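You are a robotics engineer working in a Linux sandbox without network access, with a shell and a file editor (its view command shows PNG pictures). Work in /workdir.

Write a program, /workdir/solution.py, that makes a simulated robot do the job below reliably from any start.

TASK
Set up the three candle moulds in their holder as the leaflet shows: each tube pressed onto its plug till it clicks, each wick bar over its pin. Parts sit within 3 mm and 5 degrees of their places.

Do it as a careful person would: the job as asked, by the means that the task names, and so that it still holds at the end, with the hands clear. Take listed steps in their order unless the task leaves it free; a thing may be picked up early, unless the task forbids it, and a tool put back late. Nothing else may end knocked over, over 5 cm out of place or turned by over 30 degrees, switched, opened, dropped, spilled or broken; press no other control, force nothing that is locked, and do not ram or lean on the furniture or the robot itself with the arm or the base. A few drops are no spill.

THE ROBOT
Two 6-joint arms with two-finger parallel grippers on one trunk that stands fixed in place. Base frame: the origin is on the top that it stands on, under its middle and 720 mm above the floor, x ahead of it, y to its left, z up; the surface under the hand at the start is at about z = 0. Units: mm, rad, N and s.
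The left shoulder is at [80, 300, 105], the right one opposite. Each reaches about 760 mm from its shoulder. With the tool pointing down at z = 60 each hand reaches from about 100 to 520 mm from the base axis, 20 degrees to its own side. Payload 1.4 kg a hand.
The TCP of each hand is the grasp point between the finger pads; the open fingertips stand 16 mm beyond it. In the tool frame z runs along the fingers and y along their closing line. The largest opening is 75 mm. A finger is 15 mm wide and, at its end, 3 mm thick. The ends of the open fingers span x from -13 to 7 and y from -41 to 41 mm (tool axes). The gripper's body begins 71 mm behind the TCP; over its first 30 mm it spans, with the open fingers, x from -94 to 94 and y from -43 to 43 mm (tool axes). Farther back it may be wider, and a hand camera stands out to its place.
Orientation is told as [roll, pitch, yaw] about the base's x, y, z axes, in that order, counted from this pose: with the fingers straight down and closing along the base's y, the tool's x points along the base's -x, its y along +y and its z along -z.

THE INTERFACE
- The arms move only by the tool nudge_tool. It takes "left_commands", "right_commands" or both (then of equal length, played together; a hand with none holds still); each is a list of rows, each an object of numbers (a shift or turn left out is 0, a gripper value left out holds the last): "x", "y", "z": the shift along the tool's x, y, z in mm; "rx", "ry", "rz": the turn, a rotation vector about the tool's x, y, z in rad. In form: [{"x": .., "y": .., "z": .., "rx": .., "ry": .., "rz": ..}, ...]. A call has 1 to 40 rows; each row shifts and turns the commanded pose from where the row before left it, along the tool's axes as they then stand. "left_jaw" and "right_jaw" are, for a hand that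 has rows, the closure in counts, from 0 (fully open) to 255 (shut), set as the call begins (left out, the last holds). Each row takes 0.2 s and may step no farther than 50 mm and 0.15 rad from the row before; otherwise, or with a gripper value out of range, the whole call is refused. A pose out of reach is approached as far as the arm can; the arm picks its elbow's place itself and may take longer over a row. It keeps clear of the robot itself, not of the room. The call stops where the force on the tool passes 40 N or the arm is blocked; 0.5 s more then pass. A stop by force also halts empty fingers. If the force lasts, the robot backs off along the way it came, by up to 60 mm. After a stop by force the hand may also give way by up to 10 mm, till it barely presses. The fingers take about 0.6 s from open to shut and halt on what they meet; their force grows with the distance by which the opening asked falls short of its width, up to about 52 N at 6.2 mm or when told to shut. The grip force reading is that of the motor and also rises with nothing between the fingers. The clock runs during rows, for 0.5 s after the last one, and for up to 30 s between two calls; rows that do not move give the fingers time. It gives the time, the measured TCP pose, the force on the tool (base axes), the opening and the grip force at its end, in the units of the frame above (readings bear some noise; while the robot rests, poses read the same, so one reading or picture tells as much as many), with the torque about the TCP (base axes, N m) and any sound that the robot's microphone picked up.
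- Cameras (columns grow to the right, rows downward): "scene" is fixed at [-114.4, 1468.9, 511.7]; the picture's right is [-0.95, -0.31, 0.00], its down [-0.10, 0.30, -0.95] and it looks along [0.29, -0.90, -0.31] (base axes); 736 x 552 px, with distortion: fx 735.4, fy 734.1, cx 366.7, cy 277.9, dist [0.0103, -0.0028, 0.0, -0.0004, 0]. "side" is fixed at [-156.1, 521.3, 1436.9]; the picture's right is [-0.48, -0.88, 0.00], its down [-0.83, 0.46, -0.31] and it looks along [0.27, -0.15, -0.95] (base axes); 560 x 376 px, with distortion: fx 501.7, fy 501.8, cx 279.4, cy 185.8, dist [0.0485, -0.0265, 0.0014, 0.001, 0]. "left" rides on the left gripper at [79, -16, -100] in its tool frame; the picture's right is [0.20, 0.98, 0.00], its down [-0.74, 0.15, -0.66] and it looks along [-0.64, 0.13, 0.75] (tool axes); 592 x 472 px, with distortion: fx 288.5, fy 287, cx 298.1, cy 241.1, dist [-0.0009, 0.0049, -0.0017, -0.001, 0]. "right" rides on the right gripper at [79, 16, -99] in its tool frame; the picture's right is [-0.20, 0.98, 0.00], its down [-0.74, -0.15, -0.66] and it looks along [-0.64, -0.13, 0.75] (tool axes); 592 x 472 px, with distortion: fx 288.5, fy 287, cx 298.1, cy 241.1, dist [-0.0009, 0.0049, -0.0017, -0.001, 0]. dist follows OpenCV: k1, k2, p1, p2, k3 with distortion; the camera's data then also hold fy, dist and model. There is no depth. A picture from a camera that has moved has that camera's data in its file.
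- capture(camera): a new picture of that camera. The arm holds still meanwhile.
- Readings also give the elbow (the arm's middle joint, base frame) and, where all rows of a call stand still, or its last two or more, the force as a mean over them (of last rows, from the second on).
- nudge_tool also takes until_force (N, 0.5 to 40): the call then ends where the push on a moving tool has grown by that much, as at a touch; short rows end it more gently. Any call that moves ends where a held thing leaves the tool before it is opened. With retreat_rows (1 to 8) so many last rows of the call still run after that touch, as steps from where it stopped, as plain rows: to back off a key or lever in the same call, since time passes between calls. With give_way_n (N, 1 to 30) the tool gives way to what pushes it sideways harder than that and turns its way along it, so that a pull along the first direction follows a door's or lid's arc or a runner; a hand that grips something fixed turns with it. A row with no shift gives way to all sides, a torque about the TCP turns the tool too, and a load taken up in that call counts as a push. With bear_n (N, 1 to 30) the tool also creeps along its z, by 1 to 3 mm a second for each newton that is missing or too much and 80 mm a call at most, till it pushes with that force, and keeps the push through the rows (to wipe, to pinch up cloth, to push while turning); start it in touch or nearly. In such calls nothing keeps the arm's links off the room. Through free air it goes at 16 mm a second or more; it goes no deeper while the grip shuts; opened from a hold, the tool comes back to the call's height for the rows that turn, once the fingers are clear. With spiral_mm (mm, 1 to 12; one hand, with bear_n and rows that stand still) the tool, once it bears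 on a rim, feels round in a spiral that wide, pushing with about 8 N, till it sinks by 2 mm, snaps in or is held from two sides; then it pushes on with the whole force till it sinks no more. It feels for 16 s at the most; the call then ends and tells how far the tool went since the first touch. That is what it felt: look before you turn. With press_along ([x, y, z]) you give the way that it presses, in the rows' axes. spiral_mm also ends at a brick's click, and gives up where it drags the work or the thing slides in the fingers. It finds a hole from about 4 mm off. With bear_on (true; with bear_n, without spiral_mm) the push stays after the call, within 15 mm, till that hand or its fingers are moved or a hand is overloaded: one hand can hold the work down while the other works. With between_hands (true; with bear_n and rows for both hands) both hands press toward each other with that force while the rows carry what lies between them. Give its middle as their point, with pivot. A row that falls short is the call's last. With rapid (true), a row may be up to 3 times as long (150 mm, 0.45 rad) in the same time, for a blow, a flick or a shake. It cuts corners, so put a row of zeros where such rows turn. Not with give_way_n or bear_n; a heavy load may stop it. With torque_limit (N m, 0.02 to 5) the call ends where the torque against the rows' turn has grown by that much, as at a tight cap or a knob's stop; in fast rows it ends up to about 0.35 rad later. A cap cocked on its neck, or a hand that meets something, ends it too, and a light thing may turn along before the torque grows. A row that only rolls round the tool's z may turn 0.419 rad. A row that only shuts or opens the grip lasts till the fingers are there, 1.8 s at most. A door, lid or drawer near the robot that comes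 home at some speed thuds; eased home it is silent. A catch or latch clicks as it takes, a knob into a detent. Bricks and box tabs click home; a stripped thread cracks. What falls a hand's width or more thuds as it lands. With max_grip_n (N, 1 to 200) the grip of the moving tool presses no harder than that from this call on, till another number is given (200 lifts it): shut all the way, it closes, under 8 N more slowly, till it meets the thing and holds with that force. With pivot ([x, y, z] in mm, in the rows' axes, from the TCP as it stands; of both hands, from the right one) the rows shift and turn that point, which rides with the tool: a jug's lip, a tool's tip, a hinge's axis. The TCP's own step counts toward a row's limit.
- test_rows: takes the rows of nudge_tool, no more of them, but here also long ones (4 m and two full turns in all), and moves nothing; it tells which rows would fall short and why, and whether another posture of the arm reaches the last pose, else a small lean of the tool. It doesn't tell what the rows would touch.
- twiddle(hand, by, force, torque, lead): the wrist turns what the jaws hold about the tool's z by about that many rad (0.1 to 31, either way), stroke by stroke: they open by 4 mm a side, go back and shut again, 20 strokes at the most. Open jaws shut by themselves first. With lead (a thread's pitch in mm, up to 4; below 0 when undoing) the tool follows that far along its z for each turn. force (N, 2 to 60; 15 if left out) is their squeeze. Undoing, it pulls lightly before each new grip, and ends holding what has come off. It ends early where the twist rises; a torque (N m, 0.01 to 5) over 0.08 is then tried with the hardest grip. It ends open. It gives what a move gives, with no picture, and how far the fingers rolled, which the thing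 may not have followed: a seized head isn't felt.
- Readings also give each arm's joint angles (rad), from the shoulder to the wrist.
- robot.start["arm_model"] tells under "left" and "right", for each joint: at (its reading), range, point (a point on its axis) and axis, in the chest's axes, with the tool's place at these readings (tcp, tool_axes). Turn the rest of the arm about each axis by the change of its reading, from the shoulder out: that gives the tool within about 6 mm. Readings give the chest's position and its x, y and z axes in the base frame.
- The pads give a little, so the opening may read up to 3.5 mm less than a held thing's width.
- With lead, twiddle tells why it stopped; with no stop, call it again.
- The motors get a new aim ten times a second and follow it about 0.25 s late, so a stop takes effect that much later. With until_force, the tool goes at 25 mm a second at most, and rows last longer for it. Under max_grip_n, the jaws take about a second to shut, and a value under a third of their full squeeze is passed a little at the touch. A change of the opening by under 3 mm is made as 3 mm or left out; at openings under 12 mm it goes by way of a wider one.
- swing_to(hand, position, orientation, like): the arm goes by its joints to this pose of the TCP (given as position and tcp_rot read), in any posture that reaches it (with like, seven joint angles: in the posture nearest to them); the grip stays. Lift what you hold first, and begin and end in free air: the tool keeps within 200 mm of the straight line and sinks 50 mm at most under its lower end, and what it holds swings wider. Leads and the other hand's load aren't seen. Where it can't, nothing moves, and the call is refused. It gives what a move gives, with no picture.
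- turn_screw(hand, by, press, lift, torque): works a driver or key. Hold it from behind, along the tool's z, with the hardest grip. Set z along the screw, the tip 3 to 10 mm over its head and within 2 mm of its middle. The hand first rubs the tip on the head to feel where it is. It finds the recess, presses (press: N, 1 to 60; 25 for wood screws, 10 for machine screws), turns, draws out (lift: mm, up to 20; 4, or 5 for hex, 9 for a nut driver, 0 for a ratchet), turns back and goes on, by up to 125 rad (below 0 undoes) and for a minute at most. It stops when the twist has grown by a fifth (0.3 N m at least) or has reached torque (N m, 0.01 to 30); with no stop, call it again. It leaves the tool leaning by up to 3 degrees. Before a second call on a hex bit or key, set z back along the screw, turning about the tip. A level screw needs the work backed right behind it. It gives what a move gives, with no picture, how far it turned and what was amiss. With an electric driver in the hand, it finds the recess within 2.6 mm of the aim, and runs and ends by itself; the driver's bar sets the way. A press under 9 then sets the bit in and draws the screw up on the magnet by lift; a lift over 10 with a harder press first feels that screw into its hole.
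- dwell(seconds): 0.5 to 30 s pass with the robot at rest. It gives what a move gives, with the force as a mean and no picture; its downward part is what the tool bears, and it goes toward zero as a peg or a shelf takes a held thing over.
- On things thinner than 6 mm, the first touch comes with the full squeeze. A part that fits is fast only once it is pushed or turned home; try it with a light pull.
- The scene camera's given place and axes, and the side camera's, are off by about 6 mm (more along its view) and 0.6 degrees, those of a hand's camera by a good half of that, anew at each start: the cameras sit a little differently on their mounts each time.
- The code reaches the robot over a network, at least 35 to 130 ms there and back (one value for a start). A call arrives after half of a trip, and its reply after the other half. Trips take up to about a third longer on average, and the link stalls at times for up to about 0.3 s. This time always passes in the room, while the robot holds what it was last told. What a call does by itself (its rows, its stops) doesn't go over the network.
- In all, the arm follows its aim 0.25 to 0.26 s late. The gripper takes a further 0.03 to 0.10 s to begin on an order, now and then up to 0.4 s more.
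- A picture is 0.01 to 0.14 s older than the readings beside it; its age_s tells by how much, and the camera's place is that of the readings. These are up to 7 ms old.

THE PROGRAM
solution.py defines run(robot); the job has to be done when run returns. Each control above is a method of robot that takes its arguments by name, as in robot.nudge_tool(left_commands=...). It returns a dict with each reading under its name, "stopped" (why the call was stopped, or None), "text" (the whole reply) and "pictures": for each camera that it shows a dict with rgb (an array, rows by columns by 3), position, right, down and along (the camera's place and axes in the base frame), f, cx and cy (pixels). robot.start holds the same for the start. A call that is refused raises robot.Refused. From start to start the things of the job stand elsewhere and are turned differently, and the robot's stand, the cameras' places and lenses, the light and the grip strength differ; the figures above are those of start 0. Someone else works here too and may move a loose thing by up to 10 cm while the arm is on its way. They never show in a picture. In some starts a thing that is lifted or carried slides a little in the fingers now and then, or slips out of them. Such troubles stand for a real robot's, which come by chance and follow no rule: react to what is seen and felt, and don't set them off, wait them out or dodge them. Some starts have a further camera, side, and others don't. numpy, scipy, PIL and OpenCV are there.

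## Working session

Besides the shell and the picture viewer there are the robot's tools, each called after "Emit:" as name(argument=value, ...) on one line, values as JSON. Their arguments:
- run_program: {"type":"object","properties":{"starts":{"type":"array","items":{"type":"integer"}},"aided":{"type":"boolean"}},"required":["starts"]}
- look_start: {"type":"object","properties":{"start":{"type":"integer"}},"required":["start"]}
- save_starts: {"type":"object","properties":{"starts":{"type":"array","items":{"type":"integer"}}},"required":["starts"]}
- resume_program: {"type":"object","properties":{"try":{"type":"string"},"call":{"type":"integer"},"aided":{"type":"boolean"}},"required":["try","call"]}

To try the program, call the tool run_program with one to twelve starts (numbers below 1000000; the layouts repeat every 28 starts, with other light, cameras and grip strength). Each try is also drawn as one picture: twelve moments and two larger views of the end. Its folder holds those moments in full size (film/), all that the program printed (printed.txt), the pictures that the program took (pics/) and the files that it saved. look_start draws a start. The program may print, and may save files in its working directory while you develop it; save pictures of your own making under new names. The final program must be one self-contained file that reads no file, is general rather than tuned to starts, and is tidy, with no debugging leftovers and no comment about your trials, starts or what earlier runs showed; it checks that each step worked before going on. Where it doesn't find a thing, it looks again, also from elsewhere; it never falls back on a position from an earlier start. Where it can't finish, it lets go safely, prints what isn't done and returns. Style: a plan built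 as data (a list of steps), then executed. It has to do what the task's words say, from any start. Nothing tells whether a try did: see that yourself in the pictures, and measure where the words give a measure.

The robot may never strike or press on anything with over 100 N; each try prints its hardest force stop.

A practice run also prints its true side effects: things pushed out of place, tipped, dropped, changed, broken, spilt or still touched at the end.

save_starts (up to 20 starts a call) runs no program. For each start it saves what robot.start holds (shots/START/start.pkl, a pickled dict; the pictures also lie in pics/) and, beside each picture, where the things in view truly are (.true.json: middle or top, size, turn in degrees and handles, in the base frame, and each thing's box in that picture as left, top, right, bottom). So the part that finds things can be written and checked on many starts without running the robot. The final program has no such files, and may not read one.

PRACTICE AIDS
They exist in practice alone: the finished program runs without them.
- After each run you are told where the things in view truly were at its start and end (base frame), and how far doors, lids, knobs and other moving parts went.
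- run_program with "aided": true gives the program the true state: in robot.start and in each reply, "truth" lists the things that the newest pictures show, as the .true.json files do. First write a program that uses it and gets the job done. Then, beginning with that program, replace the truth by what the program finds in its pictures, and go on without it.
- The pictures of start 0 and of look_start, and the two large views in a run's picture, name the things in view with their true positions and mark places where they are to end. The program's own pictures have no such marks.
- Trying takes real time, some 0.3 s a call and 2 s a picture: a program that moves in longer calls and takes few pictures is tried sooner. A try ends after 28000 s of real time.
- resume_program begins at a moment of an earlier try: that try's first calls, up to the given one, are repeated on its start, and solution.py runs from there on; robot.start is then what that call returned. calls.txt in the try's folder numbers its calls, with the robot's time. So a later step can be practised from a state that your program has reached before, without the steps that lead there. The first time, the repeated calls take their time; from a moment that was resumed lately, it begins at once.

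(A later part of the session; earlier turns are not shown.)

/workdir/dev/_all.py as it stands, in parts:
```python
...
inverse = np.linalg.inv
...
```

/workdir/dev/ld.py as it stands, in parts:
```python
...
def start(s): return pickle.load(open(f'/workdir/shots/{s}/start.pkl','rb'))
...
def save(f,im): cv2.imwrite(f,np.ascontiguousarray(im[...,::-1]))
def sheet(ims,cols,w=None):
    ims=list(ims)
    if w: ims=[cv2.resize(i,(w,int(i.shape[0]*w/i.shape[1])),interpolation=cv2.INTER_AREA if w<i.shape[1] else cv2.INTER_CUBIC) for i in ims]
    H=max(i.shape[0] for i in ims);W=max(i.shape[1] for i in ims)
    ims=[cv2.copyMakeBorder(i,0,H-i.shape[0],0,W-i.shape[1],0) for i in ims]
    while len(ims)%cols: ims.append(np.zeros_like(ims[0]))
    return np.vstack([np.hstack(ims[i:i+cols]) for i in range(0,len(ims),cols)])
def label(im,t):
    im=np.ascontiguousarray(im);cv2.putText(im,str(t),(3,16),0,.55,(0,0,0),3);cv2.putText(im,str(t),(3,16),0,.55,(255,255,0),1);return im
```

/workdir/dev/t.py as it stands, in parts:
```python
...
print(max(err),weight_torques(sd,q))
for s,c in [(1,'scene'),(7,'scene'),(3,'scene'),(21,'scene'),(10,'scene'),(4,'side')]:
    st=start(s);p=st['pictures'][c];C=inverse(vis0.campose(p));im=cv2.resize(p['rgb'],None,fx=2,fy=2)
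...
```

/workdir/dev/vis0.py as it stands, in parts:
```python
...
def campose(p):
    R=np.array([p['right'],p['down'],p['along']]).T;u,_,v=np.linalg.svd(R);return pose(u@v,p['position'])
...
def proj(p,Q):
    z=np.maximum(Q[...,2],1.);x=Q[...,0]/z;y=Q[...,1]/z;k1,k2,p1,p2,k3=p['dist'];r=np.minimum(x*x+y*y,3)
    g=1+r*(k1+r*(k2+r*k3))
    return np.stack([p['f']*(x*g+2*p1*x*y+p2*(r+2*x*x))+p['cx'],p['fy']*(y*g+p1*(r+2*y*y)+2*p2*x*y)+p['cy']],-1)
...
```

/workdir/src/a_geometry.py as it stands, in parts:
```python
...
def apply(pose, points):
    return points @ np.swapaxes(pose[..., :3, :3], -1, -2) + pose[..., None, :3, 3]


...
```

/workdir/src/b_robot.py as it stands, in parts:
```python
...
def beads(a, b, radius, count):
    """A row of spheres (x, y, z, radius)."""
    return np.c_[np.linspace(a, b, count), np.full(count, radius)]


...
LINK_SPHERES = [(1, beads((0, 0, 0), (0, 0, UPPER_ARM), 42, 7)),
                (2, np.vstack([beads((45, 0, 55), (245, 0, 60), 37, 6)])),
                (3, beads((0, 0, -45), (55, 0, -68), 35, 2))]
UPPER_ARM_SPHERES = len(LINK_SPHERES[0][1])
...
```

View /workdir/pics/a.png

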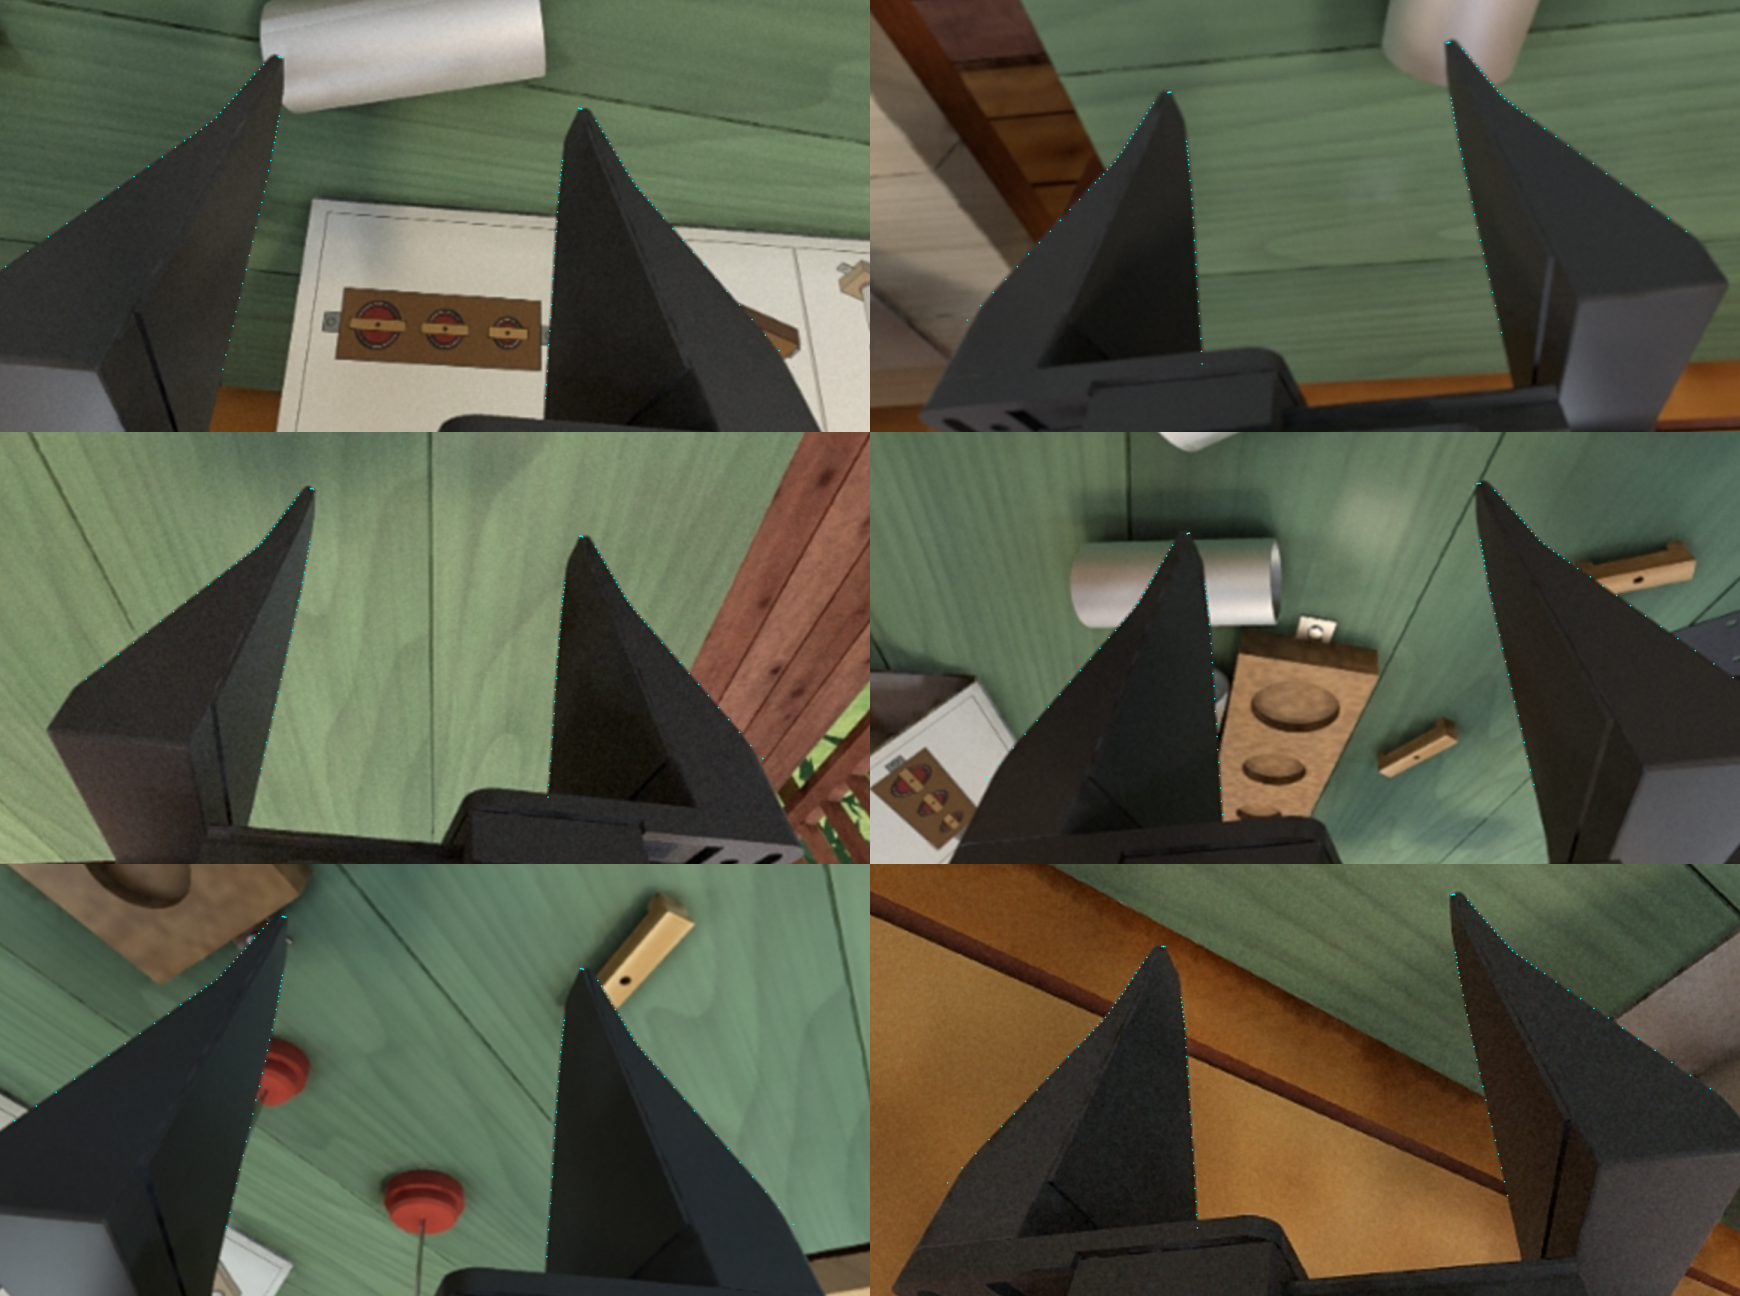

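```bash
cd /workdir; sed -i "s/(10,'scene'),(4,'side')/(16,'scene'),(4,'side')/" dev/t.py; python3 dev/t.py
```

```text
0.00425761495229926 [ 0.    8.17  4.73 -0.07 -0.01  0.  ]
```

View /workdir/pics/a.png

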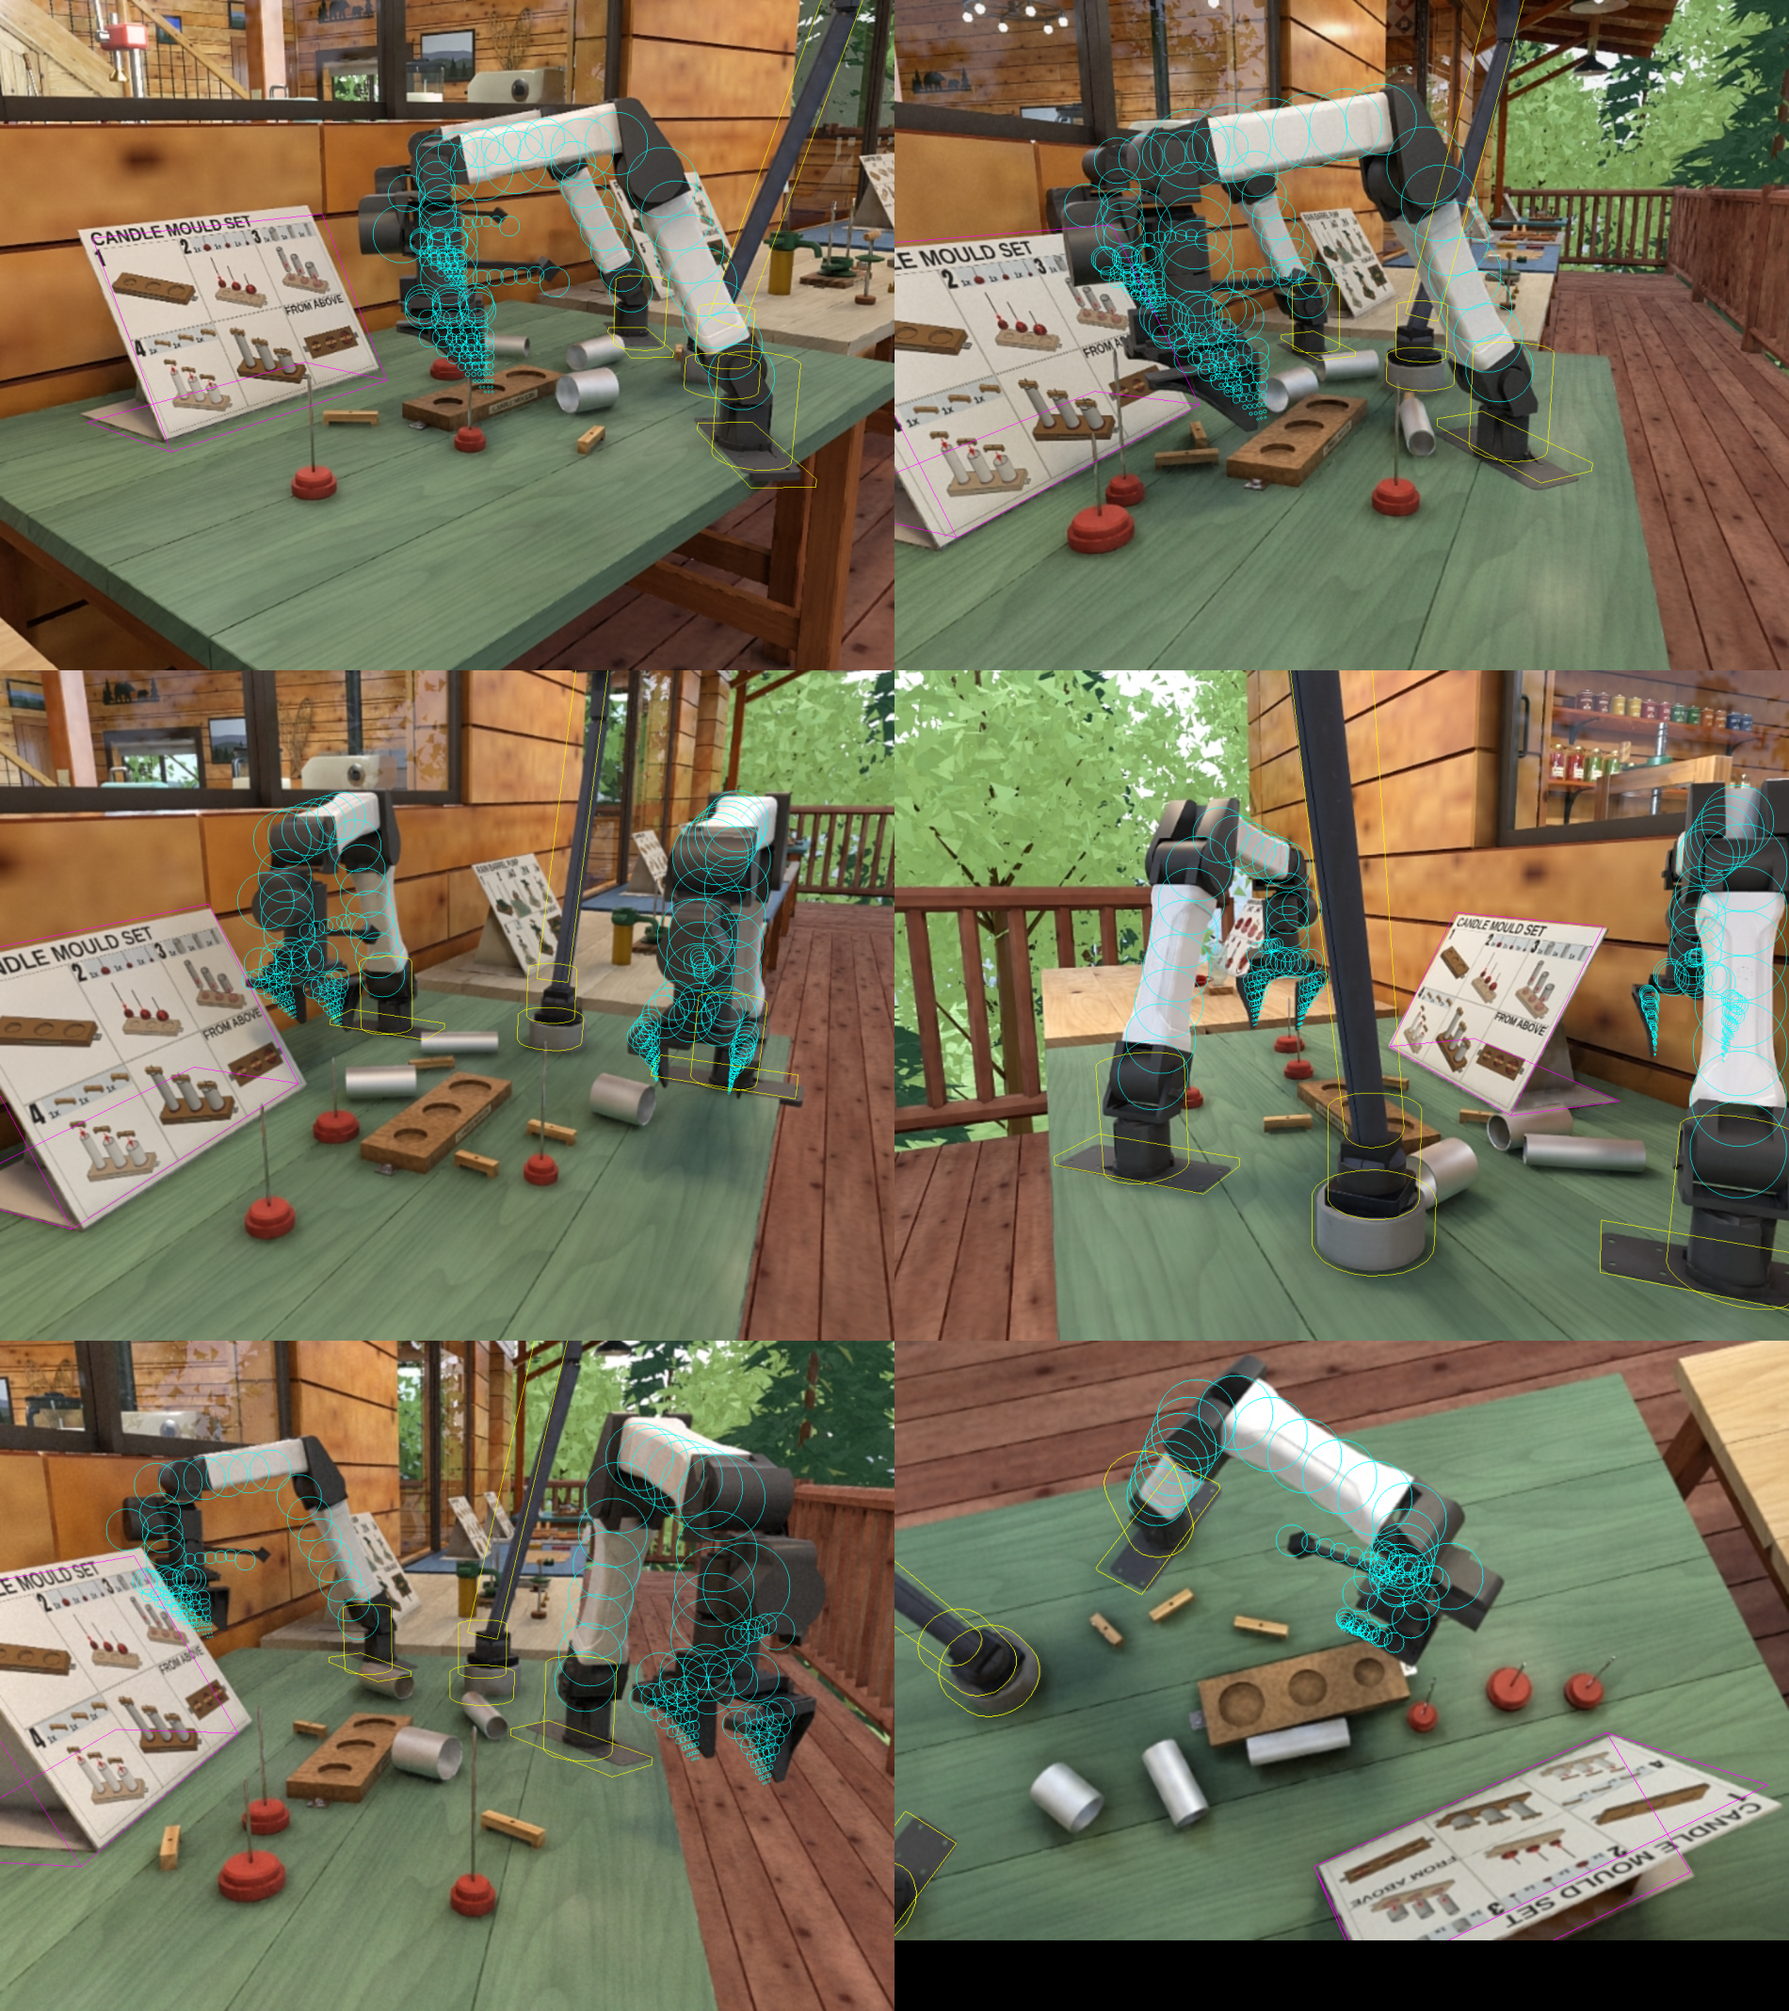

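```bash
cd /workdir; python3 - <<'E'
s=open('src/b_robot.py').read()
s=s.replace("""(2, np.vstack([beads((45, 0, 55), (245, 0, 60), 37, 6)])),""","""(2, np.vstack([[(18, 0, 38, 44)], beads((55, 0, 60), (245, 0, 60), 38, 6)])),""").replace("(55, 0, -68), 35, 2)","(66, 0, -70), 37, 3)")
open('src/b_robot.py','w').write(s)
E
cat > dev/t.py <<'E'
from ld import *
import vis0
def ramp(v,a,b): return np.clip((v-a)/(b-a),0,1)
def classes(p,C):
    rgb=cv2.GaussianBlur(p['rgb'].astype(np.float32),(0,0),1.0);lg=np.log(rgb+8)
    u=lg[...,0]-lg[...,1];v=lg[...,2]-lg[...,1];b=lg[...,1]
    g=np.stack(np.meshgrid(np.arange(0,700,6.),np.arange(-500,500,6.),[0.]),-1).reshape(-1,3);Q=apply(inverse(C),g);uv=vis0.proj(p,Q).astype(int);h,w=u.shape
    ok=(Q[:,2]>30)&(uv[:,0]>=0)&(uv[:,0]<w)&(uv[:,1]>=0)&(uv[:,1]<h);uv=uv[ok];f=np.stack([u,v,b],-1)[uv[:,1],uv[:,0]]
    f=f[(f[:,0]<-.03)&(f[:,1]<-.1)];t=np.median(f,0) if len(f)>30 else np.array([-.17,-.24,4.8])
    du,dv,db=u-t[0],v-t[1],b-t[2]
    red=ramp(du+.5*dv,.55,.8)
    warm=ramp(du-dv,.25,.4)*ramp(du,.13,.25)
    tan=warm*(1-red)
    grey=ramp(du+.4*dv,.08,.17)*(1-warm)*(1-red)*ramp(db,-.75,-.45)
    table=(1-ramp(du+.4*dv,.08,.17))*(1-warm)*ramp(dv,-.3,-.2)
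    return t,np.clip(red[...,None]*[255,0,0]+tan[...,None]*[255,200,0]+grey[...,None]*[200,200,255]+table[...,None]*[0,90,0],0,255).astype(np.uint8)
ims=[]
for s,c in eval(sys.argv[1]):
    p=start(s)['pictures'][c];t,m=classes(p,vis0.campose(p));print(s,c,t);ims+=[label(p['rgb'].copy(),(s,c)),m]
save('pics/a.png',sheet(ims,4,490))
E
python3 dev/t.py "[(0,'left'),(2,'right'),(3,'left'),(5,'left'),(13,'left'),(17,'right'),(22,'left'),(25,'left'),(1,'scene'),(21,'scene')]"
```

```text
0 left [-0.17 -0.26  4.65]
2 right [-0.15 -0.29  4.71]
3 left [-0.13 -0.25  4.77]
5 left [-0.17 -0.26  4.83]
13 left [-0.13 -0.27  4.78]
17 right [-0.16 -0.3   4.7 ]
22 left [-0.17 -0.23  5.03]
25 left [-0.19 -0.25  4.81]
1 scene [-0.12 -0.22  4.83]
21 scene [-0.15 -0.22  4.89]
```

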